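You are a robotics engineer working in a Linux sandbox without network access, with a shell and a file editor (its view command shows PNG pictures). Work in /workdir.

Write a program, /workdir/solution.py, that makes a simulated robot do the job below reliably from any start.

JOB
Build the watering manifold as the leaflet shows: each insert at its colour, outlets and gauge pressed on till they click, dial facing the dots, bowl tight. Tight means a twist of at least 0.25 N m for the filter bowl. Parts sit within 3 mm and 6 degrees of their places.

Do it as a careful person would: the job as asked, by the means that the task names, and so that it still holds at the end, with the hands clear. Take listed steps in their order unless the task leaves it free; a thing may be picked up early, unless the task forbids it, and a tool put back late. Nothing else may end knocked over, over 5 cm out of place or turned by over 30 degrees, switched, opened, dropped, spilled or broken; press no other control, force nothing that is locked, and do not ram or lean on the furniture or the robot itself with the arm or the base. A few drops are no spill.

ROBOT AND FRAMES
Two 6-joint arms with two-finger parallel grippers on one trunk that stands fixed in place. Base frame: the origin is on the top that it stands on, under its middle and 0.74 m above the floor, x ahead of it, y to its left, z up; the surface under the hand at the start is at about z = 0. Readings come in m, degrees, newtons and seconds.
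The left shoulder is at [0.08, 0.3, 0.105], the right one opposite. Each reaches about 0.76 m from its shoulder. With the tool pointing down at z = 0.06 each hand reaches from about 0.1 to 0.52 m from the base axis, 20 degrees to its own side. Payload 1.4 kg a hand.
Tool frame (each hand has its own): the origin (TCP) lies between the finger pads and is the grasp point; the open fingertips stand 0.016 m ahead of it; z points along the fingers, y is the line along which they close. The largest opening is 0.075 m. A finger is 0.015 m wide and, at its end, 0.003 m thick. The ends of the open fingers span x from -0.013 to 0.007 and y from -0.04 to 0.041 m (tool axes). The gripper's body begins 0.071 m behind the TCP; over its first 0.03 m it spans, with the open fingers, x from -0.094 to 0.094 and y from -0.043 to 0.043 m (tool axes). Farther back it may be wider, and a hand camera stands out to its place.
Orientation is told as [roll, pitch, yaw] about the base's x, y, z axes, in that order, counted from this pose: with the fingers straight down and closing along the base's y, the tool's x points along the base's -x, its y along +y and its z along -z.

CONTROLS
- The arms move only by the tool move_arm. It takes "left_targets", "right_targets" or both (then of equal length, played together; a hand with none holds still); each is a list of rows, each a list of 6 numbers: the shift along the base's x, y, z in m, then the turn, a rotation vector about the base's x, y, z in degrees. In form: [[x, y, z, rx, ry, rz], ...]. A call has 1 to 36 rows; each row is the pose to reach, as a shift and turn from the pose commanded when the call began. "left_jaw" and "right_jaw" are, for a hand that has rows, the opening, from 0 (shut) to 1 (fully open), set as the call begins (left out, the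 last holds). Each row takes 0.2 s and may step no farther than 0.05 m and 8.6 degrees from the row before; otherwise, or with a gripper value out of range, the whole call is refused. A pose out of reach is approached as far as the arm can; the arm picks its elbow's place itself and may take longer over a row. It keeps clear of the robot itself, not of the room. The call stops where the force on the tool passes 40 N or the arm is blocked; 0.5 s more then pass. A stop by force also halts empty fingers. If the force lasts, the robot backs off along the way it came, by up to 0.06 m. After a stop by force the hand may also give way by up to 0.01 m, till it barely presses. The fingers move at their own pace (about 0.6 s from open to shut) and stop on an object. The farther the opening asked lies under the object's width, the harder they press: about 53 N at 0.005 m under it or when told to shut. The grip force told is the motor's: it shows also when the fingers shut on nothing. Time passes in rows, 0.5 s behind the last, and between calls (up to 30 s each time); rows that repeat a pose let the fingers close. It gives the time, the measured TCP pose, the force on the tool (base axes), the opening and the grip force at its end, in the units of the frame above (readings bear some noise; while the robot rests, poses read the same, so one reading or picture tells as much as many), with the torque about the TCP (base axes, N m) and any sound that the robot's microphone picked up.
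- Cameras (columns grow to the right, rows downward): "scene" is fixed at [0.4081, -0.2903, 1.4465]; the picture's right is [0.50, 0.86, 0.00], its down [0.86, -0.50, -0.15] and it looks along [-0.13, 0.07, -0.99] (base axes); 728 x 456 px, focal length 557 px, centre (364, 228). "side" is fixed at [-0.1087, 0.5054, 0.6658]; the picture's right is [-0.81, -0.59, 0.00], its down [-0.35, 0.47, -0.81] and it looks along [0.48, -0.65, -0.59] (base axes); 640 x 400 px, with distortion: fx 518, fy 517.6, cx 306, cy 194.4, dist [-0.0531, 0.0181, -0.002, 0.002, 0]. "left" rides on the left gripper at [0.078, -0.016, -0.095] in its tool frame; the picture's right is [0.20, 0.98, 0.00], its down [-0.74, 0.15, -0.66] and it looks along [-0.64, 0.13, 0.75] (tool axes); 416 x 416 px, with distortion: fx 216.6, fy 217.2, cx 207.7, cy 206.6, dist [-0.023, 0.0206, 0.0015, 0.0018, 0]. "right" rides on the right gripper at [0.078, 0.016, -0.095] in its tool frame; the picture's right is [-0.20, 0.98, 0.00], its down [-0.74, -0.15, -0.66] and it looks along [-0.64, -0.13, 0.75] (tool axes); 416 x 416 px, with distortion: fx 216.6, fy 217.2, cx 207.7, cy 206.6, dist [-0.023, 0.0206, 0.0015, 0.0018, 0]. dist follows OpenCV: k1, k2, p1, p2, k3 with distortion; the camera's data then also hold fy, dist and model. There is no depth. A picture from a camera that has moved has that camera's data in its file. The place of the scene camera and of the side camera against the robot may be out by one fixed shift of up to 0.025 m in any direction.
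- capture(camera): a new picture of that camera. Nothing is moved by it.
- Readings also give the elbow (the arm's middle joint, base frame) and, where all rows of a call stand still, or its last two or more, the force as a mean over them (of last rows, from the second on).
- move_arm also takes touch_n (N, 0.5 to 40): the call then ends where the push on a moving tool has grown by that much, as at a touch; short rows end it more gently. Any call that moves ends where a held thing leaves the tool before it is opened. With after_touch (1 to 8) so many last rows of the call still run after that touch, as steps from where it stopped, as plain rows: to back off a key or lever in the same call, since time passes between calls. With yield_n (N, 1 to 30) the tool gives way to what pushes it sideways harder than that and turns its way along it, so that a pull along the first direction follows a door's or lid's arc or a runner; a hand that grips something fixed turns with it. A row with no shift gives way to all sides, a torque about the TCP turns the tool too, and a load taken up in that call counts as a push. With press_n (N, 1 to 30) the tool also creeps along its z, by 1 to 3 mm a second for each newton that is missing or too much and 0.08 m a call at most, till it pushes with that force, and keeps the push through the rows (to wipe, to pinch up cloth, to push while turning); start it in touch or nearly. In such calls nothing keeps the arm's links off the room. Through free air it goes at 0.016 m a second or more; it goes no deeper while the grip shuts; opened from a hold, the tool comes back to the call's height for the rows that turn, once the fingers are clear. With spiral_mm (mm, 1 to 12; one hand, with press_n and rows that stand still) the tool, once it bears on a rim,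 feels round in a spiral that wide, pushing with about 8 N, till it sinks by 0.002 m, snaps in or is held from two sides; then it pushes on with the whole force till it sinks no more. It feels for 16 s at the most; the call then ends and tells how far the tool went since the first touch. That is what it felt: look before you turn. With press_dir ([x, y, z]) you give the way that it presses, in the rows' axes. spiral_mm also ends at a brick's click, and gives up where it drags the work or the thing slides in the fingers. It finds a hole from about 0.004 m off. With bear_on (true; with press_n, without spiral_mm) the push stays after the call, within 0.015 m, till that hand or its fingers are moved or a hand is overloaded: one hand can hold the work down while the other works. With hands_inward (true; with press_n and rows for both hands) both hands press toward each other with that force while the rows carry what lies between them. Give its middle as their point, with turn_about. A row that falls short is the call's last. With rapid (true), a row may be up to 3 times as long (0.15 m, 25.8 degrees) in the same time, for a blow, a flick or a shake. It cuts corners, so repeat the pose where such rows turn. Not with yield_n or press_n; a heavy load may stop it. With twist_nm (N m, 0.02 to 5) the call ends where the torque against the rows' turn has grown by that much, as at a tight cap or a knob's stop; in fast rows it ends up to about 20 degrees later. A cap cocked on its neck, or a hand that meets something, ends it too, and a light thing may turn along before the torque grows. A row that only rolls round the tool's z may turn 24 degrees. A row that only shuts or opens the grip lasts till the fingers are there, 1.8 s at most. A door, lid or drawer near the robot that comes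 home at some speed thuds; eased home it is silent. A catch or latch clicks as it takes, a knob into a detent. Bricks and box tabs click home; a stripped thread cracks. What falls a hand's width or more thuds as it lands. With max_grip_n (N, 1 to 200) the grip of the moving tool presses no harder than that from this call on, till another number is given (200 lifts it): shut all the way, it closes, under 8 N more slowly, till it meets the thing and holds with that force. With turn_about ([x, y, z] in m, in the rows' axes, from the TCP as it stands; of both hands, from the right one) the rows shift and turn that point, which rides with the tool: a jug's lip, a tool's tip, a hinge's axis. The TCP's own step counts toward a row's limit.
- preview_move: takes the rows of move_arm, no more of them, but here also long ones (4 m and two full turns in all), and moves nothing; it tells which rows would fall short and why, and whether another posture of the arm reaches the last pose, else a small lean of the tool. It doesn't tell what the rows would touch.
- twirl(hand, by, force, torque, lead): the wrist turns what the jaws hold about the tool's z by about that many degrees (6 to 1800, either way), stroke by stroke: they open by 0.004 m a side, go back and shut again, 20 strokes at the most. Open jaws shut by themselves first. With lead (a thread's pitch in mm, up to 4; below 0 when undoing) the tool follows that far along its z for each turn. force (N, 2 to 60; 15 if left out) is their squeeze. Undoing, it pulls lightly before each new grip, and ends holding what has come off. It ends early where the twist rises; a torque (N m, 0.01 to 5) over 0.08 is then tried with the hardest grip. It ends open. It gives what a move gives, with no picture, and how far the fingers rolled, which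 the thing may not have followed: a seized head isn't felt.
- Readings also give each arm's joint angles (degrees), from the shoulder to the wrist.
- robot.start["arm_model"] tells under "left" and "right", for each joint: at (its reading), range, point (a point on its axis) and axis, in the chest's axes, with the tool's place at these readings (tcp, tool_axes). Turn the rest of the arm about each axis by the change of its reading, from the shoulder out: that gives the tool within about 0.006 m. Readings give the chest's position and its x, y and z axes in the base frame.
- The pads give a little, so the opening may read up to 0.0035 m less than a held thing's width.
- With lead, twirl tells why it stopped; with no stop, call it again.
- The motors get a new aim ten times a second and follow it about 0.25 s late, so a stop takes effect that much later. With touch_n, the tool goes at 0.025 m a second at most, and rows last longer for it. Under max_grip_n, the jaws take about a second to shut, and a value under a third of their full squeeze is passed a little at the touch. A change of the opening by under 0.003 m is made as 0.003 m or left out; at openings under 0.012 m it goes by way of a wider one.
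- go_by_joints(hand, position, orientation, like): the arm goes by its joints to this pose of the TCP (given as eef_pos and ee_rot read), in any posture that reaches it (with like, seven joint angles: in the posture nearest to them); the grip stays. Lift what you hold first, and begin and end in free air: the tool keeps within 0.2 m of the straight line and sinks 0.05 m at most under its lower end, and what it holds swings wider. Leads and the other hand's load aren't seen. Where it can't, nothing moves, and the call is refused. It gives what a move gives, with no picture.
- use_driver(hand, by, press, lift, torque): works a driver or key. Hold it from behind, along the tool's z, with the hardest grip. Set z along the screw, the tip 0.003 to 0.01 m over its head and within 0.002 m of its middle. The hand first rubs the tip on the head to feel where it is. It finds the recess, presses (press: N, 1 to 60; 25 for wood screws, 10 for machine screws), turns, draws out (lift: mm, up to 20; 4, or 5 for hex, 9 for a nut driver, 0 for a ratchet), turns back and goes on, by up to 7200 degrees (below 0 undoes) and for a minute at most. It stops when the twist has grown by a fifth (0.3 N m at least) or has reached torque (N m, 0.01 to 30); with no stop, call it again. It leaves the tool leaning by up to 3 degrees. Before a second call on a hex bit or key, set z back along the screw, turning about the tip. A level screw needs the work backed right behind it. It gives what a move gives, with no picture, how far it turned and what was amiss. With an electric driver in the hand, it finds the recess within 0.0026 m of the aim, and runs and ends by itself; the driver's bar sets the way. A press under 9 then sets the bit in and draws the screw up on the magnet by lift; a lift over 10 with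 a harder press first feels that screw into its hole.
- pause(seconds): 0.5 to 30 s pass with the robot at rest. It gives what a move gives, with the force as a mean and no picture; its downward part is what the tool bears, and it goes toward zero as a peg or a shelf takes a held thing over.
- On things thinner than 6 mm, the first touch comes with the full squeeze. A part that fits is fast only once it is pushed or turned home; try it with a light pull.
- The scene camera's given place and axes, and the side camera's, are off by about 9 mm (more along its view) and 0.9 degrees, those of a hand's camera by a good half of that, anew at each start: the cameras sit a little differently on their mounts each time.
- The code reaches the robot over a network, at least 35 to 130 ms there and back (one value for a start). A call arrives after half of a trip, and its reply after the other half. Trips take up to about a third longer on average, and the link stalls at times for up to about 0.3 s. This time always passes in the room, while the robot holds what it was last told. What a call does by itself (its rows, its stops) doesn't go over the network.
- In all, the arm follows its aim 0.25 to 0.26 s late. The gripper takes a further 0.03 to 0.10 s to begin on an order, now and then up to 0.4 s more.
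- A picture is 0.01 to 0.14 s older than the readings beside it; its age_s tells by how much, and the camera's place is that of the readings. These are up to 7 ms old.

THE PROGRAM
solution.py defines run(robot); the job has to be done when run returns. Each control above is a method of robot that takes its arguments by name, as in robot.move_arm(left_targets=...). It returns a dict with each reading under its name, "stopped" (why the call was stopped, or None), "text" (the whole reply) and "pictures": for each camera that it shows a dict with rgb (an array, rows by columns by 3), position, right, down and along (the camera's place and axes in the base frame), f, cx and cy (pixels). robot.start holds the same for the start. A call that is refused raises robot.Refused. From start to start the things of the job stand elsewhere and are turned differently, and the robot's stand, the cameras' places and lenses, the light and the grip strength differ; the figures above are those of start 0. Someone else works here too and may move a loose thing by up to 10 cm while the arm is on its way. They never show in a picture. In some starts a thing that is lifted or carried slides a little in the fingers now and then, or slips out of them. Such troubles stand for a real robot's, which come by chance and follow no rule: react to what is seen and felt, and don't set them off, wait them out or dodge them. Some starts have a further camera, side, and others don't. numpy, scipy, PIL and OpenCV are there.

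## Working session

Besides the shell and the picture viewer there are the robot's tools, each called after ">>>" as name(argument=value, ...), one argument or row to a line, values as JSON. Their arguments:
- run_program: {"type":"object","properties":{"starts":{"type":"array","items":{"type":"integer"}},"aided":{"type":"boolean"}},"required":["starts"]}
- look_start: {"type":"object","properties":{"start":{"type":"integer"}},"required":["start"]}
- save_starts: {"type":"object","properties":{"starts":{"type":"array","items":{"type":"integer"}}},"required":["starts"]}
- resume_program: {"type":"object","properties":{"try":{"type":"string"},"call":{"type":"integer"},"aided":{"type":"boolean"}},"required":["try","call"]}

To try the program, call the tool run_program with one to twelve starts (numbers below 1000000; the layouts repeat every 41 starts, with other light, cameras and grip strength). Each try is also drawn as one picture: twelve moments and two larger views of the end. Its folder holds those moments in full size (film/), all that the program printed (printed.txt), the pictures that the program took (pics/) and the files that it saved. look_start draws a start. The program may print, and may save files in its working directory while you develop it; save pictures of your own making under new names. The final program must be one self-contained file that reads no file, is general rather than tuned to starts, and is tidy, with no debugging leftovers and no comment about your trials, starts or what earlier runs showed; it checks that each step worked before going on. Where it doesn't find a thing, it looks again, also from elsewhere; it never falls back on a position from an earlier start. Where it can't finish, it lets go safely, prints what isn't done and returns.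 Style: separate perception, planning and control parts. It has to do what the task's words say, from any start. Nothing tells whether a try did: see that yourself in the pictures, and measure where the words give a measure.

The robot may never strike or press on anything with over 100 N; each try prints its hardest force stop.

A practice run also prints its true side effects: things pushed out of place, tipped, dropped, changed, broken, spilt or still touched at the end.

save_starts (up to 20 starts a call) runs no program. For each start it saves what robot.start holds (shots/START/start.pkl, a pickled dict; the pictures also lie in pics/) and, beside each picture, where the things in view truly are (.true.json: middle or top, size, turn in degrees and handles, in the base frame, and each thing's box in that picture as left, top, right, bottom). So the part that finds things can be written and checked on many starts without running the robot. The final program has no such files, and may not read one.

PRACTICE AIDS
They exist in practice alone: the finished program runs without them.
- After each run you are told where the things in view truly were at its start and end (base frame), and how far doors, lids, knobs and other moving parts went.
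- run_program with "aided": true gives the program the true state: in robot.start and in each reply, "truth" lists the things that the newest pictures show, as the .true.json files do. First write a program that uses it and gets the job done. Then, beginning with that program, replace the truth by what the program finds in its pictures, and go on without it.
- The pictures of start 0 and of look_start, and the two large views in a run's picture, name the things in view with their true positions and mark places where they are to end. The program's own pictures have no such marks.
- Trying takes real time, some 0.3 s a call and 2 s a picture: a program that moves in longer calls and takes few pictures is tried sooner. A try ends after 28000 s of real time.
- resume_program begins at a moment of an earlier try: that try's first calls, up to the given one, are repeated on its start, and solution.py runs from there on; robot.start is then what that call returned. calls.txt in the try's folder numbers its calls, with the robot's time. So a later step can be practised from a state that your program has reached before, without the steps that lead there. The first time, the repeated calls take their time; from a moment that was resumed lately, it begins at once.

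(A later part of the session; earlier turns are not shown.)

```bash
cd /workdir && cat src/a_geometry.py src/b_models.py
```

```text
"""Builds the watering manifold as its leaflet shows.

The order is the leaflet's: inserts, outlets, seal ring, filter screen, bowl, gauge.
The file has these parts: geometry, models, perception, planning, control and the job.
Lengths are in mm and angles in degrees; a pose is a 4 x 4 matrix. The world frame is the
robot's base frame with the bench top at z = 0.
"""
import functools
import itertools
from dataclasses import dataclass, field

import cv2
import numpy as np
from scipy.optimize import least_squares, linear_sum_assignment
from scipy.spatial.transform import Rotation

cv2.setNumThreads(1)

# ======================================================================================
# Geometry
# ======================================================================================

UP = np.array([0.0, 0.0, 1.0])
RAD = np.pi / 180


def shift(x=0.0, y=0.0, z=0.0):
    pose = np.eye(4)
    pose[:3, 3] = x, y, z
    return pose


def turn(axis, angle):
    """Pose turned about the x (0), y (1) or z (2) axis."""
    i, j = (axis + 1) % 3, (axis + 2) % 3
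    pose = np.eye(4)
    pose[i, i] = pose[j, j] = np.cos(angle * RAD)
    pose[j, i] = np.sin(angle * RAD)
    pose[i, j] = -pose[j, i]
    return pose


def flat(x, y, yaw, z=0.0):
    return shift(x, y, z) @ turn(2, yaw)


def inverse(pose):
    out = np.eye(4)
    out[:3, :3] = pose[:3, :3].T
    out[:3, 3] = -out[:3, :3] @ pose[:3, 3]
    return out


def place(pose, points):
    return np.asarray(points, float) @ pose[:3, :3].T + pose[:3, 3]


def nudged(pose, step, about=None):
    """The pose after a shift and a rotation vector in world axes, turning about a point."""
    about = pose[:3, 3] if about is None else about
    rotation = cv2.Rodrigues(np.asarray(step[3:], float) * RAD)[0]
    out = np.eye(4)
    out[:3, :3] = rotation @ pose[:3, :3]
    out[:3, 3] = rotation @ (pose[:3, 3] - about) + about + step[:3]
    return out


def gap(start, end, local=(0, 0, 0)):
    """Shift of a point that rides with the pose, and rotation vector, from start to end."""
    rotation = Rotation.from_matrix(end[:3, :3] @ start[:3, :3].T).as_rotvec(degrees=True)
    return np.r_[place(end, local) - place(start, local), rotation]


def length(vector):
    return np.linalg.norm(vector, axis=-1)


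def unit(vector):
    return vector / (length(vector)[..., None] + 1e-12)


def heading(vector):
    return np.arctan2(vector[1], vector[0]) / RAD


def lean(pose):
    """Angle between the pose's z axis and the vertical."""
    return np.arccos(np.clip(pose[2, 2], -1, 1)) / RAD


def wrap(angle):
    return (angle + 180) % 360 - 180


def circle(radius, z=0.0, count=32, x=0.0, y=0.0):
    angles = (np.arange(count) + 0.5) * 2 * np.pi / count
    return np.c_[x + radius * np.cos(angles), y + radius * np.sin(angles), np.full(count, float(z))]


def corners(low, high):
    return np.array(list(itertools.product(*zip(low, high))), float)


def along(points, spacing):
    """Points spread evenly along a polyline, and the line's direction at each."""
    points = np.asarray(points, float)
    spots, directions = [], []
        count = max(1, round(length(b - a) / spacing))
        spots.append(a + np.outer((np.arange(count) + 0.5) / count, b - a))
        directions.append(np.tile(unit(b - a), (count, 1)))
    return np.vstack(spots), np.vstack(directions)


# ----- The arm. Joints: swing, three pitches, side bend, roll about the tool's z. -----

DOWN = np.diag([-1.0, 1.0, -1.0, 1.0])
ARM_BASE = {"left": np.array([60.0, 300.0, 105.0]), "right": np.array([60.0, -300.0, 105.0])}
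JOINT_AXIS = (2, 1, 1, 1, 0, 2)
JOINT_AT = ((0, 0, 0), (20, 0, 0), (0, 0, 264), (-60, 0, 245), (0, 0, 74), (0, 0, 0))
TCP_AT = np.array([44.0, 0.0, 166.3])
JOINT_LOW = np.array([-148.0, -88, 2, -88, -88, -118])
JOINT_HIGH = np.array([148.0, 118, 175, 88, 88, 118])


def hand_pose(point, yaw, pitch=0.0):
    """Fingers down, turned by yaw; a positive pitch raises the hand's camera."""
    return flat(point[0], point[1], yaw, point[2]) @ DOWN @ turn(1, pitch)


def link_poses(side, joints):
    """Poses of the six links and, last, of the tool."""
    pose, poses = shift(*ARM_BASE[side]), []
    for axis, at, angle in zip(JOINT_AXIS, JOINT_AT, joints):
        step = turn(axis, angle)
        step[:3, 3] = at
        pose = pose @ step
        poses.append(pose)
    return poses + [pose @ shift(*TCP_AT)]


def forward(side, joints):
    return link_poses(side, joints)[-1]


def solve_joints(side, tool):
    """Joint angles for one tool pose or a stack of them, with the elbow up; NaN where it is too far."""
    wrist = tool[..., :3, 3] - tool[..., :3, :3] @ TCP_AT - ARM_BASE[side]
    swing = np.arctan2(wrist[..., 1], wrist[..., 0])
    across = np.cos(swing)[..., None] * tool[..., 1, :3] - np.sin(swing)[..., None] * tool[..., 0, :3]
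    outward = np.cos(swing) * tool[..., 0, 2] + np.sin(swing) * tool[..., 1, 2]
    pitch = np.arctan2(outward, tool[..., 2, 2]) % (2 * np.pi)
    bend, roll = -np.arcsin(np.clip(across[..., 2], -1, 1)), np.arctan2(across[..., 0], across[..., 1])
    upper, fore, hand = JOINT_AT[2][2], length(JOINT_AT[3]), JOINT_AT[4][2]
    out = length(wrist[..., :2]) - JOINT_AT[1][0] - hand * np.sin(pitch)
    high = wrist[..., 2] - hand * np.cos(pitch)
    cosine = (out ** 2 + high ** 2 - upper ** 2 - fore ** 2) / (2 * upper * fore)
    fold = np.arccos(np.where(np.abs(cosine) <= 1, cosine, np.nan))
    shoulder = np.arctan2(out, high) - np.arctan2(fore * np.sin(fold), upper + fore * cosine)
    elbow = fold + np.arctan2(-JOINT_AT[3][0], JOINT_AT[3][2])
    return np.stack([swing, shoulder, elbow, pitch - shoulder - elbow, bend, roll], -1) / RAD


def joint_margin(joints):
    """Degrees left to the nearest joint's end; negative where there is no such posture."""
    return np.nan_to_num(np.minimum(joints - JOINT_LOW, JOINT_HIGH - joints).min(-1), nan=-90)


# ======================================================================================
# Models: what the things look like and how much room they take
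# ======================================================================================

@dataclass
class Piece:
    """A convex piece of one material. A face has a normal and shows only from that side."""
    material: str
    points: np.ndarray
    level: float
    normal: np.ndarray = None


@dataclass
class Solid:
    """A box, or an upright cylinder, for keeping clear of."""
    pose: np.ndarray
    half: np.ndarray
    is_round: bool = False


class Room:
    """The solids that an arm has to keep clear of."""

    def __init__(self, solids):
        poses = np.array([solid.pose for solid in solids])
        self.axes, self.centres = poses[:, :3, :3], poses[:, :3, 3]
        self.half = np.array([solid.half for solid in solids], float)
        self.is_round = np.array([solid.is_round for solid in solids])
        self.extent = (np.abs(self.axes) @ self.half[..., None])[..., 0]

    def gaps(self, points, margins=0.0, enough=25.0):
        """The least gap between the points and each solid that is near them."""
        low, high = ((points.T - margins).min(1) - enough, (points.T + margins).max(1) + enough)
        near = ((self.centres + self.extent > low) & (self.centres - self.extent < high)).all(1)
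        local = np.abs((points - self.centres[near, None]) @ self.axes[near])
        is_round = self.is_round[near]
        local[is_round, :, 0] = np.hypot(local[is_round, :, 0], local[is_round, :, 1])
        local[is_round, :, 1] = -1e3
        beyond = local - self.half[near, None]
        distance = length(np.maximum(beyond, 0)) + np.minimum(beyond.max(2), 0)
        return np.r_[(distance - margins).min(1), enough]


@dataclass
class Shape:
    """Pieces stacked along z, with the foot at z = 0."""
    pieces: list = field(default_factory=list)
    solids: list = field(default_factory=list)

    def drum(self, material, radius, low, high, bevel=0.0, x=0.0):
        rings = [(radius, low + bevel), (radius, high - bevel)]
        rings += [(radius - bevel, low), (radius - bevel, high)] if bevel else []
        points = np.vstack([circle(r, z, x=x) for r, z in rings])
        self.pieces.append(Piece(material, points, (low + high) / 2))
        half = np.array([radius, radius, (high - low) / 2])
        self.solids.append(Solid(shift(x, 0, (low + high) / 2), half, True))
        return self

    def block(self, material, low, high):
        low, high = np.array(low, float), np.array(high, float)
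        self.pieces.append(Piece(material, corners(low, high), (low[2] + high[2]) / 2))
        self.solids.append(Solid(shift(*(low + high) / 2), (high - low) / 2))
        return self

    def face(self, material, points, normal=UP):
        """Paints a flat patch on the piece that was added last."""
        self.pieces.append(Piece(material, points, self.pieces[-1].level, np.array(normal, float)))
        return self

    def points(self):
        return np.vstack([piece.points for piece in self.pieces])

    def middle(self):
        return (self.points.min(0) + self.points.max(0)) / 2


# ----- The manifold. Its frame lies on the bench under the middle port; x runs from the
# filter head along the ports, and the dots are on the -y side. -----

COLOURS = ("blue", "yellow", "red", "white", "green")
PORT_X = (-100.0, -50.0, 0.0, 50.0, 100.0)
GAUGE_X, HEAD_X = -155.0, -220.2
BOARD_LOW, BOARD_HIGH = (-299.7, -61.7, 0.0), (148.8, 44.6, 12.0)
DOT_Y, DOT_RADIUS = -33.85, 8.93
BODY_HALF, BODY_TOP, HEAD_RADIUS = 18.56, 42.0, 29.6
PORT_TOP, GAUGE_PORT_TOP, NECK_TOP = 55.0, 57.0, 59.5


def board_shape():
    top = BOARD_HIGH[2]
    shape = Shape().block("wood", BOARD_LOW, BOARD_HIGH)
    for colour, x in zip(COLOURS, PORT_X):
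        shape.face(colour, circle(DOT_RADIUS, top, x=x, y=DOT_Y))
    shape.block("dark", (-254, -BODY_HALF, top), (120, BODY_HALF, BODY_TOP))
    shape.drum("dark", HEAD_RADIUS, top, BODY_TOP, x=HEAD_X)
    shape.block("brass", (-282, -10, 16), (-254, 10, 37))
    shape.drum("dark", 18.5, BODY_TOP, NECK_TOP, x=HEAD_X)
    shape.drum("brass", 11, BODY_TOP, GAUGE_PORT_TOP, x=GAUGE_X)
    for x in PORT_X:
        shape.drum("dark", 10.5, BODY_TOP, PORT_TOP, x=x)
    return shape


def insert_shape(colour):
    return Shape().drum(colour, 5.2, 0, 12.2, 1.1).drum(colour, 8.5, 12.2, 28, 0.7)


def gauge_shape():
    """The dial faces -y."""
    shape = Shape().drum("brass", 4.8, 0, 13.3, 0.8).block("brass", (-7, -7, 13.3), (7, 7, 24))
    dial = shift(z=45) @ turn(0, 90)
    case = Shape().drum("steel", 22, -10, 10, 1.7)
    shape.pieces.append(Piece("steel", place(dial, case.points), 45))
    shape.solids.append(Solid(dial, case.solids[0].half, True))
    return shape.face("white", place(dial, circle(19.8, 10.4)), (0, -1, 0))


def leaflet_shape():
    """A sheet that leans back from its lower edge, which runs along x."""
    sheet = turn(0, LEAFLET_SLOPE)
    points = place(sheet, corners((-LEAFLET_HALF, 0, 0), (LEAFLET_HALF, LEAFLET_TALL, 0)))
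    solid = Solid(sheet @ shift(0, LEAFLET_TALL / 2, -40), np.array([LEAFLET_HALF, LEAFLET_TALL / 2, 40]))
    return Shape([Piece("white", points, 0)], [solid])


def case_shape():
    shape = Shape().block("paint", (-172, -77, 0), (172, 77, 115))
    shape.solids.append(Solid(shift(z=130), np.array([60.0, 10, 15])))
    return shape


LEAFLET_HALF, LEAFLET_TALL, LEAFLET_SLOPE = 210.0, 300.0, 60.0
BOARD = board_shape()
SHAPES = {
    "board": BOARD,
    **{colour: insert_shape(colour) for colour in COLOURS},
    "outlet": Shape().drum("glass", 14.75, 0, 34.4, 1.5).drum("dark", 14.9, 34.4, 36.2, 0.5)
                     .drum("dark", 3.2, 36.2, 54, 0.8),
    "ring": Shape().drum("red", 28, 0, 6).face("hollow", circle(20, 6)),
    "screen": Shape().drum("orange", 12, 0, 21).drum("mesh", 11.7, 21, 50).drum("orange", 12, 50, 70),
    "bowl": Shape().drum("blue", 25.5, 0, 18.5).drum("blue", 24.5, 18.5, 69.5).drum("blue", 23, 64, 77, 2.8),
    "gauge": gauge_shape(),
    "rest": Shape().drum("wood", 23, 0, 8).face("wood", circle(16, 11)),
    "strip": Shape().block("wood", (-110, -20, 0), (110, 20, 18)),
    "holder": Shape().block("wood", (-25, -25, 0), (25, 25, 22)),
    "case": case_shape(),
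    "leaflet": leaflet_shape(),
    "hose": Shape().drum("dark", 107, 0, 63).face("hollow", circle(80, 32)),
}

STRIP_HOLES, STRIP_FLOOR, HOLDER_FLOOR, RING_REST = (-84, -42, 0, 42, 84), 6.0, 9.0, 8.0
MAST = np.linspace((0, 0, 0), (-125, 0, 640), 9)
WORK_AREA = np.array([(-620.0, -340), (520, 440)])      # in the board's frame; walls may stand past its high ends
LARGE = ("leaflet", "case", "hose")
PARTS = {**dict.fromkeys(COLOURS, 1), "outlet": 5, "ring": 1, "screen": 1, "bowl": 1, "gauge": 1}


@dataclass(eq=False)
class Thing:
    kind: str
    pose: np.ndarray
    sunk: bool = False          # its stem is in a hole
    mounted: bool = False
    grain: float = 1.0          # size of a pixel on it when it was last seen
    share: float = 0.0          # of its edges that were found then

    @property
    def shape(self):
        """What can be seen of it."""
        return Shape(SHAPES[self.kind].pieces[1:], SHAPES[self.kind].solids) if self.sunk else SHAPES[self.kind]

    @property
    def middle(self):
        return place(self.pose, SHAPES[self.kind].middle)

    @property
    def points(self):
        return place(self.pose, SHAPES[self.kind].points)

    @property
    def solids(self):
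        return [Solid(self.pose @ solid.pose, solid.half, solid.is_round) for solid in self.shape.solids]


def lying(kind, x, y, yaw, z=0.0, flip=False):
    """A part on its side, with its middle over (x, y) and its top end toward yaw; a gauge dial up, or flipped."""
    shape = SHAPES[kind]
    rise = shape.points[:, 1].max()
    return flat(x, y, yaw, z + rise) @ turn(1, 90) @ turn(2, 90 if flip else -90) @ shift(z=-shape.middle[2])


# ----- A finger, in the tool frame; its thickness counts outward from the pad. -----

FINGER_TIP, FINGER_FRONT = 16.0, 5.0
FINGER_Z = np.array([16, 14, 10, 0, -10, -20, -30, -40, -47, -62])
FINGER_THICK = np.array([2.6, 3.0, 3.7, 5.49, 7.21, 11.22, 15.44, 19.62, 22.5, 23.0])
FINGER_BACK = np.array([-4.0, -6.4, -11.1, -21.88, -30.59, -39.42, -48.21, -57.0, -75.0, -94.0])
FULL_OPENING = 75.0


def pad_recess(z):
    return -0.54 + 0.06 * (FINGER_TIP - z)


def finger_points(sign, opening, rows):
    """Corners of the stretch of one finger between the given rows of its profile."""
    z, back, thick = FINGER_Z[rows], FINGER_BACK[rows], FINGER_THICK[rows]
    points = np.vstack([np.c_[x + 0 * z, y, z] for x in (FINGER_FRONT, back) for y in (pad_recess(z), thick)])
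    points[:, 1] = sign * (points[:, 1] + opening / 2)
    return points
```

```bash
cd /workdir && sed -n 1,470p src/c_perception.py
```

```text
# ======================================================================================
# Perception
# ======================================================================================

# A colour is told by log(R/G), log(B/G) and log brightness, each against the bench top.
# For each material: its share of a picture, then mean, spread and correlations (12, 13, 23).
MATERIALS = {
#MAT
}
COLOUR_LOW, COLOUR_STEP, COLOUR_CELLS = np.array([-1.2, -1.7, -2.2]), np.array([0.025, 0.025, 0.1]), (128, 128, 36)


def evidence_tables():
    """For each material and colour cell: the log odds that a pixel shows that material."""
    cells = np.stack(np.meshgrid(*map(np.arange, COLOUR_CELLS), indexing="ij"), -1).reshape(-1, 3)
    colours = (COLOUR_LOW + (cells + 0.5) * COLOUR_STEP).astype(np.float32)
    density, anything = {}, 1e-3
    for name, (share, mean, spread, (ab, ac, bc)) in MATERIALS.items():
        root = np.linalg.cholesky(np.array([[1, ab, ac], [ab, 1, bc], [ac, bc, 1]]) * np.outer(spread, spread))
        squared = (((colours - mean) @ np.linalg.inv(root).T) ** 2).sum(1)
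        density[name] = (0.07 / np.linalg.det(root) * (1 + squared / 8) ** -5.5).astype(np.float32)
        anything = anything + share * density[name]
    return {name: np.clip(np.log(value / anything + 1e-9), -3, 3).astype(np.float32)
            for name, value in density.items()}


EVIDENCE = evidence_tables()


def told_camera(picture):
    """The camera's pose as the robot tells it."""
    pose = shift(*np.array(picture["position"]) * 1000)
    u, _, v = np.linalg.svd(np.array([picture["right"], picture["down"], picture["along"]]).T)
    pose[:3, :3] = u @ v
    return pose


def sample(image, pixels, border=None):
    pixels = np.asarray(pixels, np.float32)
    grid = pixels if pixels.ndim == 3 else pixels[None]
    mode = cv2.BORDER_REPLICATE if border is None else cv2.BORDER_CONSTANT
    values = cv2.remap(image, grid[..., 0], grid[..., 1], cv2.INTER_LINEAR, borderMode=mode, borderValue=border or 0)
    return values if pixels.ndim == 3 else values[0]


def fill_hull(image, pixels, value):
    hull = cv2.convexHull(np.round(np.clip(pixels, -3000, 3000) * 16).astype(np.int32))
    cv2.fillConvexPoly(image, hull, value, shift=4)


class View:
    """An undistorted picture with its camera's pose.

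    One mask tells which pixels are in the open, another which of those are still unexplained.
    """

    def __init__(self, picture, pose):
        self.focal = np.array([picture["f"], picture.get("fy", picture["f"])])
        self.centre = np.array([picture["cx"], picture["cy"]])
        self.rgb = np.asarray(picture["rgb"], np.float32)
        self.size = self.rgb.shape[1::-1]
        if np.any(picture.get("dist", 0)):
            lens = np.array([[self.focal[0], 0, self.centre[0]], [0, self.focal[1], self.centre[1]], [0, 0, 1]])
            maps = cv2.initUndistortRectifyMap(lens, np.array(picture["dist"], float), None, lens,
                                               self.size, cv2.CV_32FC1)
            self.rgb = np.maximum(cv2.remap(self.rgb, *maps, cv2.INTER_CUBIC, borderMode=cv2.BORDER_REPLICATE), 0)
        self.pose = pose
        self.open, self.fresh = np.ones((2, *self.rgb.shape[:2]), np.float32)
        self.cells = None

    @property
    def eye(self):
        return self.pose[:3, 3]

    def project(self, points):
        local = (np.asarray(points) - self.eye) @ self.pose[:3, :3]
        return local[..., :2] / np.maximum(local[..., 2:], 5) * self.focal + self.centre

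    def on_plane(self, pixels, z):
        pixels = np.asarray(pixels, float)
        rays = np.c_[(pixels - self.centre) / self.focal, np.ones(len(pixels))] @ self.pose[:3, :3].T
        return self.eye + rays * ((z - self.eye[2]) / np.minimum(rays[:, 2], -0.02))[:, None]

    def in_front(self, points):
        return (np.atleast_2d(points) - self.eye) @ self.pose[:3, 2] > 20

    def sees(self, points):
        return (sample(self.open, self.project(np.atleast_2d(points)), 0) > 0.99) & self.in_front(points)

    def hide(self, points, margin=2):
        """Marks the outline of a convex thing as not in the open."""
        pixels = self.project(points)
        fill_hull(self.open, (pixels[:, None] + circle(margin, count=8)[:, :2]).reshape(-1, 2), 0)
        self.fresh *= self.open

    def colours(self):
        """Colour features, with the most common greenish colour of the picture as the bench's."""
        logs = np.log(cv2.GaussianBlur(self.rgb, (0, 0), 0.6) + 12)
        features = np.dstack([logs[..., 0] - logs[..., 1], logs[..., 2] - logs[..., 1], logs.mean(2)])
        rows, columns = np.nonzero(self.open[::4, ::4])
        ground = self.on_plane(np.c_[columns, rows] * 4, 0)
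        some = features[::4, ::4][rows, columns]
        greenish = (some[:, 0] > -0.35) & (some[:, 0] < 0.06) & (some[:, 0] + some[:, 1] < -0.08) & (some[:, 2] > 4.2)
        on_bench = greenish & (length((ground[:, :2] - (330, -200)) / (270, 500)) < 1)
        some = some[on_bench if on_bench.sum() > 100 else greenish if greenish.any() else slice(None)]
        bench = np.median(some, axis=0)
        for reach in (0.12, 0.08):
            near = length((some - bench) / (1, 1, 5)) < reach
            bench = np.median(some[near], axis=0) if near.any() else bench
        return features - bench

    def evidence(self, material):
        if self.cells is None:
            cells = np.clip((self.colours() - COLOUR_LOW) / COLOUR_STEP, 0, np.subtract(COLOUR_CELLS, 1))
            self.cells = np.ravel_multi_index(cells.astype(int).transpose(2, 0, 1), COLOUR_CELLS)
        return EVIDENCE[material][self.cells]

    def bare(self):
        return np.maximum(self.evidence("bench"), self.evidence("shadow")) > -0.7


def visible_pieces(shape, pose, eye):
    """The pieces that face the eye, the farthest first."""
    eye = place(inverse(pose), eye)
    pieces = [p for p in shape.pieces if p.normal is None or (eye - p.points[0]) @ p.normal > 0]
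    return sorted(pieces, key=lambda piece: -abs(piece.level - eye[2]))


# ----- Coarse search: slide a drawing of the thing over the colour evidence. -----

def match(view, shape, poses, reach, cell, ranked=True):
    """Slides each pose along the bench by up to reach; gives (score, pose) pairs, if ranked the best first.

    The picture and the drawing are both cast onto a level plane through the thing. The score
    is the evidence summed over the drawing, in mm2, less the like colour just around it.
    """
    middle = place(poses[0], shape.middle)

    def cast(points):
        rays = points - view.eye
        return (view.eye + rays * ((middle[2] - view.eye[2]) / np.minimum(rays[:, 2:], -8)) - middle)[:, :2] / cell

    half = int(min(max(np.abs(cast(place(pose, shape.points))).max() for pose in poses), 150)) + 4
    slide = int(np.ceil(reach / cell))
    steps = np.arange(-half - slide, half + slide + 1) * cell
    pixels = view.project(middle + np.dstack([*np.meshgrid(steps, steps), np.zeros((len(steps),) * 2)]))
    materials = sorted({piece.material for piece in shape.pieces} & set(MATERIALS))
    layers = [sample(view.evidence(material) * view.fresh, pixels, 0) for material in materials]
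    alike = np.maximum(np.max(layers, axis=0), 0)
    results = []
    for pose in poses:
        drawing = np.zeros((2 * half + 1,) * 2, np.uint8)
        for piece in visible_pieces(shape, pose, view.eye):
            label = materials.index(piece.material) + 1 if piece.material in materials else 255
            fill_hull(drawing, cast(place(pose, piece.points)) + half, label)
        body = (drawing > 0).astype(np.uint8)
        rim = cv2.dilate(body, np.ones((7, 7), np.uint8)) - cv2.dilate(body, np.ones((3, 3), np.uint8))
        score = -0.7 * cv2.matchTemplate(alike, rim.astype(np.float32), cv2.TM_CCORR)
        for label, layer in enumerate(layers, 1):
            score += cv2.matchTemplate(layer, (drawing == label).astype(np.float32), cv2.TM_CCORR)
        _, best, _, (column, row) = cv2.minMaxLoc(score)
        results.append((best * cell ** 2, shift((column - slide) * cell, (row - slide) * cell) @ pose))
    return sorted(results, key=lambda result: -result[0]) if ranked else results


def agreement(view, shape, pose):
    """Mean evidence over the thing's drawing (-3 to 3), and the share of it that is in the open."""
    drawing, pieces = draw(view, shape, pose)
    total = count = 0.0
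    for label, piece in enumerate(pieces, 1):
        if piece.material in MATERIALS:
            weights = view.fresh[drawing == label]
            total += view.evidence(piece.material)[drawing == label] @ weights
            count += weights.sum()
    whole = cv2.contourArea(cv2.convexHull(view.project(place(pose, shape.points)).astype(np.float32)))
    return total / max(count, 1), view.fresh[drawing > 0].sum() / max(whole, 1)


def stands_out(view, shape, pose):
    """Whether bare bench, or what is known already, shows around the thing."""
    body = (draw(view, shape, pose)[0] > 0).astype(np.uint8)
    around = cv2.dilate(body, np.ones((13, 13), np.uint8)) > cv2.dilate(body, np.ones((5, 5), np.uint8))
    return (view.bare()[around] | (view.fresh[around] == 0)).mean() > 0.55


def draw(view, shape, pose):
    pieces = visible_pieces(shape, pose, view.eye)
    drawing = np.zeros(view.open.shape, np.uint8)
    for label, piece in enumerate(pieces, 1):
        fill_hull(drawing, view.project(place(pose, piece.points)), label)
    return drawing, pieces


# ----- Fine fit: pull a model's edges onto the picture's edges. -----

@dataclass
class Edges:
    """Points of a model, the picture's normal at each, and how far off the picture's edge lies."""
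    points: np.ndarray
    normals: np.ndarray
    offsets: np.ndarray
    weights: np.ndarray


def scan_lines(view, points, normals, reach):
    steps = np.arange(-reach - 1.5, reach + 1.6, 0.5)
    return steps[2:-2], view.project(points)[:, None] + steps[:, None] * normals[:, None]


def strongest(points, normals, steps, strength, reach, gate=1.0):
    """Picks the strongest step near the middle of each scan line, to a fraction of a pixel."""
    rows = np.arange(len(points))
    peaks = (strength[:, 1:-1] >= strength[:, :-2]) & (strength[:, 1:-1] >= strength[:, 2:])
    merit = (strength * gate * np.exp(-0.5 * (steps / reach) ** 2))[:, 1:-1] * peaks
    best = merit.argmax(1) + 1
    before, peak, after = (strength[rows, best + k] for k in (-1, 0, 1))
    offsets = steps[best] + 0.25 * np.clip((before - after) / np.minimum(before - 2 * peak + after, -1e-6), -2, 2)
    return Edges(points, normals, offsets, np.clip((merit[rows, best - 1] - 6) / 30, 0, 1))


def marked_edges(view, points, tangents, outward, contrast, reach):
    """Finds edges whose change of colour, going outward, is known."""
    pixels = view.project(points)
    normals = unit((view.project(points + 0.1 * tangents) - pixels)[:, ::-1] * (1, -1))
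    across = ((view.project(points + outward) - pixels) * normals).sum(1)
    normals *= np.sign(across)[:, None]
    steps, lines = scan_lines(view, points, normals, reach)
    signal = (sample(view.rgb, lines) * unit(contrast)[:, None]).sum(2)
    edges = strongest(points, normals, steps, signal[:, 4:] - signal[:, :-4], reach)
    edges.weights *= (sample(view.open, pixels, 0) > 0.99) & (np.abs(across) > 0.3)
    return edges


def shape_edges(view, shape, pose, reach):
    """Finds the outlines between the thing's materials and around it."""
    drawing, pieces = draw(view, shape, pose)
    names = np.array([""] + [piece.material for piece in pieces])
    limit = np.subtract(view.size, 1)
    found = []
    for piece in (p for p in pieces if p.material in MATERIALS or p.material == "hollow"):
        world = place(pose, piece.points)
        pixels = view.project(world)
        loop = cv2.convexHull(pixels.astype(np.float32), returnPoints=False)[:, 0]
        loop = np.r_[loop, loop[0]]
        run = np.r_[0, np.cumsum(length(np.diff(pixels[loop], axis=0)))]
        if not 6 < run[-1] < 3000:
            continue
        spots = np.arange(0.7, run[-1], max(2.0, run[-1] / 120))
        points = np.stack([np.interp(spots, run, world[loop, k]) for k in range(3)], 1)
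        index = np.searchsorted(run, spots)
        normals = unit(pixels[loop[index]] - pixels[loop[index - 1]])[:, ::-1] * (1, -1)
        pixels = view.project(points)
        inner, outer = (names[drawing[tuple(np.clip(np.round(pixels + side * normals), 0, limit).astype(int).T[::-1])]]
                        for side in (-1.2, 2.0))
        keep = (inner == piece.material) & (outer != piece.material)
        keep &= sample(view.open, pixels + 2 * normals, 0) * sample(view.open, pixels - 2 * normals, 0) > 0.99
        material = piece.material
        if material == "hollow":
            material, normals = shape.pieces[0].material, -normals
        if keep.any():
            steps, lines = scan_lines(view, points[keep], normals[keep], reach + 0.5)
            colours, evidence = sample(view.rgb, lines), sample(view.evidence(material), lines)
            if material == "steel":
                evidence = np.maximum(evidence, sample(view.evidence("white"), lines))
            inward = np.pad(evidence, ((0, 0), (2, 2)), "edge")
            gate = np.clip((inward[:, :-8] - inward[:, 8:]) / 2, 0, 1)
            found.append(strongest(points[keep], normals[keep], steps,
                                   length(colours[:, 4:] - colours[:, :-4]), reach, gate))
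    if not found:
        return Edges(np.zeros((0, 3)), np.zeros((0, 2)), np.zeros(0), np.zeros(0))
    return Edges(*(np.concatenate([getattr(e, name) for e in found]) for name in Edges.__annotations__))


def spread(shifts, turns, axes=np.eye(4)):
    """Information matrix of a pose that is known within these deviations along the given axes."""
    both = np.kron(np.eye(2), axes[:3, :3])
    return both @ np.diag(1.0 / np.r_[np.broadcast_to(shifts, 3), np.broadcast_to(turns, 3)] ** 2) @ both.T


@dataclass
class Fit:
    pose: np.ndarray
    support: float
    share: float
    information: np.ndarray


def fit_pose(views, find_edges, pose, prior, pivot, reaches=(3, 2.5, 2, 2), expected=None, swell=1e-3):
    """Robust least squares on the edges that find_edges(view, pose, reach) gives.

    The prior is the information about the expected pose, at the pivot (in the thing's frame).
    All edges may seem swollen alike, by about swell pixels, so that size tells little of distance.
    The support is the number of edge points that lie on the model at the end; share is their share.
    """
    expected = pose if expected is None else expected
    known = np.pad(prior, (0, 1))
    known[6, 6] = swell ** -2
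    for reach in reaches:
        about = place(pose, pivot)
        rows, offsets, weights = [], [], []
        for view in views:
            edges = find_edges(view, pose, reach)
            local = (edges.points - view.eye) @ view.pose[:3, :3]
            scaled = edges.normals * view.focal / local[:, 2:]
            push = np.c_[scaled, -(scaled * local[:, :2]).sum(1) / local[:, 2]] @ view.pose[:3, :3].T
            rows.append(np.c_[push, np.cross(edges.points - about, push) * RAD, np.ones(len(push))])
            offsets.append(edges.offsets)
            weights.append(edges.weights)
        rows, offsets, weights = np.vstack(rows), np.concatenate(offsets), np.concatenate(weights)
        step, pull = np.zeros(7), np.r_[prior @ gap(pose, expected, pivot), 0]
        for width in (reach / 2, reach / 3, reach / 4, reach / 4):
            robust = weights / (1 + ((offsets - rows @ step) / width) ** 2) / EDGE_NOISE ** 2
            information = rows.T @ (rows * robust[:, None])
            step = np.linalg.solve(information + known, rows.T @ (robust * offsets) + pull)
        pose = nudged(pose, step[:6], about)
    support = float(((np.abs(offsets - rows @ step) < 0.8) & (weights > 0.1)).sum())
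    return Fit(pose, support, support / max(len(offsets), 1), information[:6, :6])


EDGE_NOISE = 0.8


def fit_shape(views, shape, pose, prior, **options):
    return fit_pose(views, lambda view, now, reach: shape_edges(view, shape, now, reach),
                    pose, prior, shape.middle, swell=0.4, **options)


# ----- The board as the landmark for all cameras. -----

def board_marks():
    """Edge points with outward direction, colour change and the range of facing that shows them."""
    dots = ((50, 90, 170), (215, 175, 40), (200, 50, 50), (215, 205, 195), (60, 135, 60))
    wood, top, marks = np.array([190, 135, 85]), BOARD_HIGH[2], []

    def add(points, outward, contrast, facing=(-1, 1)):
        marks.append(np.c_[points, np.broadcast_to(outward, points.shape),
                           np.tile(np.r_[contrast, facing], (len(points), 1))])

    def add_circle(x, y, z, radius, count, *more):
        add(circle(radius, z, count, x, y), circle(1, 0, count), *more)

    for x, dot in zip(PORT_X, dots):
        add_circle(x, DOT_Y, top, DOT_RADIUS, 24, wood - dot)
        add_circle(x, 0, 54.47, 5.77, 16, (1, 1, 1))
    add_circle(GAUGE_X, 0, 56.65, 5.24, 16, (1, 1, 0))
    add_circle(GAUGE_X, 0, 56.65, 10.79, 24, (-1, -0.8, 0.5), (-1, 0))
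    add_circle(HEAD_X, 0, 59.23, 13.3, 32, (1, 1, 1), (0, 1))
    foot = circle(HEAD_RADIUS, top, 48, HEAD_X)
    foot = foot[np.abs(foot[:, 1]) > 23]
    add(foot, unit(foot - (HEAD_X, 0, top)), (1, 0.5, 0), (0.1, 1))
    (x0, y0, _), (x1, y1, _) = BOARD_LOW, BOARD_HIGH
    for a, b, outward in (((x0, y0), (x1, y0), (0, -1, 0)), ((x0, y1), (x1, y1), (0, 1, 0)),
                          ((x0, y0), (x0, y1), (-1, 0, 0)), ((x1, y0), (x1, y1), (1, 0, 0))):
        add(along([(*a, top), (*b, top)], 7)[0], outward, (-1, 1, 0.3), (-1, 0.02))
        add(along([(*a, 0), (*b, 0)], 14)[0], outward, (-1, 1, 0.3), (0.1, 1))
    for side in (-1, 1):
        add(along([(-185, side * BODY_HALF, top), (115, side * BODY_HALF, top)], 7)[0],
            (0, side, 0), (1, 0.5, 0), (0.1, 1))
    return np.vstack(marks)


BOARD_MARKS = board_marks()


def board_edges(view, pose, reach, mounted=()):
    """Finds the board's marks, but for those behind the manifold or a mounted part (points, in its frame)."""
    points, outward, contrast, facing = np.split(BOARD_MARKS, (3, 6, 9), axis=1)
    eye = place(inverse(pose), view.eye)
    sight = unit(eye - points)
    turned = (outward * sight).sum(1)
    shown = (turned > facing[:, 0]) & (turned < facing[:, 1])

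    def crossing(z):
        return (points + sight * ((z - points[:, 2]) / sight[:, 2])[:, None]).T[:2]

    for z in (18, 26, 34, BODY_TOP, PORT_TOP):
        x, y = crossing(z)
        behind = (np.abs(y) < (BODY_HALF + 1.5 if z <= BODY_TOP else 12)) & (x > -285) & (x < 122)
        behind |= np.hypot(x - HEAD_X, y) < (HEAD_RADIUS + 2 if z <= BODY_TOP else 20)
        shown &= ~behind | (points[:, 2] > 20) | (facing[:, 0] > 0) & (points[:, 2] > 5)
    for part in mounted:
        low, high = part.min(0), part.max(0)
        for z in np.arange(high[2], low[2], -6):
            x, y = crossing(z)
            shown &= (np.hypot(x - (low[0] + high[0]) / 2, y) > (high[0] - low[0]) / 2 + 2) | (points[:, 2] > z)
    world = place(pose, points)
    shown &= view.sees(world)
    shown[0] |= not shown.any()
    outward = outward[shown] @ pose[:3, :3].T
    return marked_edges(view, world[shown], np.cross(pose[:3, 2], outward), outward, contrast[shown], reach)


# ----- The fingers, which tell where a hand's camera sits on its mount. -----

def hide_gripper(view, tool, opening, margin=2):
    for sign in (-1, 1):
        for rows in (slice(0, 5), slice(4, 8), slice(7, None)):
            view.hide(place(tool, finger_points(sign, opening, rows)), margin)
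    view.hide(place(tool, corners((-94, -65, -110), (8, 65, -56))), margin + 2)


def finger_marks(opening):
    """Edge points of both fingers in the tool frame, with tangent and outward direction."""
    marks = []
    for sign in (-1, 1):
        z = FINGER_Z[1:-1]
        outer = np.c_[FINGER_FRONT + 0 * z, FINGER_THICK[1:-1], z]
        inner = np.c_[FINGER_BACK[1:7], pad_recess(z[:6]), z[:6]]
        tip = [(FINGER_FRONT, 0.6, FINGER_TIP), (FINGER_FRONT, 1.6, FINGER_TIP)]
        for line, outward, spacing in ((outer, (0, 1, 0), 2), (inner, (0, -1, 0), 3), (tip, (0, 0, 1), 0.25)):
            points, tangents = along((np.array(line) + (0, opening / 2, 0)) * (1, sign, 1), spacing)
            marks.append(np.c_[points, tangents, np.tile(np.multiply(outward, (1, sign, 1)), (len(points), 1))])
    return np.split(np.vstack(marks), 3, axis=1)


def find_camera_mount(pictures, nominal, opening):
    """The camera's pose in the tool frame, from pictures of the open fingers; None if unclear."""
    view = View({**pictures[0], "rgb": np.mean([p["rgb"] for p in pictures], axis=0)}, nominal)
    points, tangents, outward = finger_marks(opening)
    brightness = cv2.GaussianBlur(np.log(view.rgb.mean(2) + 20), (0, 0), 1)
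    random, best = np.random.default_rng(0), np.zeros(3)
    for scatter in (6, 3, 1.5, 0.7):
        shifts = best + (random.normal(size=(600, 3)) * scatter * (0.7, 0.7, 1.4)) @ nominal[:3, :3].T
        shifts[0] = best
        pixels = view.project(points + shifts[:, None])
        aside = 2 * unit(view.project(points + 0.1 * outward + shifts[:, None]) - pixels)
        steps = np.clip(sample(brightness, pixels + aside) - sample(brightness, pixels - aside), -0.2, 0.4)
        best = shifts[steps.sum(1).argmax()]

    def edges(seen, tool, reach):
        return marked_edges(seen, place(tool, points), tangents, outward, np.ones_like(points), reach)

    fit = fit_pose([view], edges, shift(*best), spread((3.5, 3.5, 6), 0.35, nominal), nominal[:3, 3],
                   (4, 3, 2, 2), np.eye(4))
    return inverse(fit.pose) @ nominal if fit.support > 0.7 * len(points) else None


def find_board(view):
    """The board's pose from an overview, in which it may stand anywhere on the bench."""
    about = BOARD.middle * (1, 1, 0)
    poses = [flat(330, -200, yaw) @ shift(*-about) for yaw in range(0, 360, 6)]
    pose = match(view, BOARD, poses, 360, 7)[0][1]
    pose = match(view, BOARD, [nudged(pose, (0, 0, 0, 0, 0, yaw), place(pose, about)) for yaw in range(-4, 5)], 12, 2.5)
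    return fit_pose([view], board_edges, pose[0][1], spread((30, 30, 20), (0.7, 0.7, 10)), about, (3, 2, 1.5, 1.5))


def sight_board(view, board, mounted, pivot, doubt):
    """The board as a hand camera shows it, if it is within doubt mm of its expected pose; else None."""
    local = place(inverse(board), pivot)
    prior = spread(doubt, doubt / 6 + 0.5)
    starts = [board]
    if doubt > 8:
        poses = [nudged(board, (0, 0, z, 0, 0, yaw), pivot) for z in (-10, 0, 10) for yaw in range(-10, 11, 2)]
        starts += [pose for _, pose in match(view, BOARD, poses, doubt, 3)[:4]]
    reaches = (9, 7, 5, 4, 3, 2, 2) if doubt > 8 else (5, 3, 2, 2)
    edges = functools.partial(board_edges, mounted=mounted)
    fit = max((fit_pose([view], edges, start, prior, local, reaches) for start in starts),
              key=lambda candidate: candidate.support)
    return fit if fit.support > (60 if doubt > 8 else 25) and fit.share > 0.55 else None


class Calibration:
    """How an arm truly stands for given readings, learnt from sightings of the board.

    The unknowns are the joints' offsets, their sag under the arm's weight, the pose of the
    arm's foot, and the camera's pose on its mount.
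    """
    GUESS = np.r_[np.zeros(6), 0.2, 1.0, 0.4, 0, 0, 0, 0, -0.6, 0, np.zeros(6)]
```

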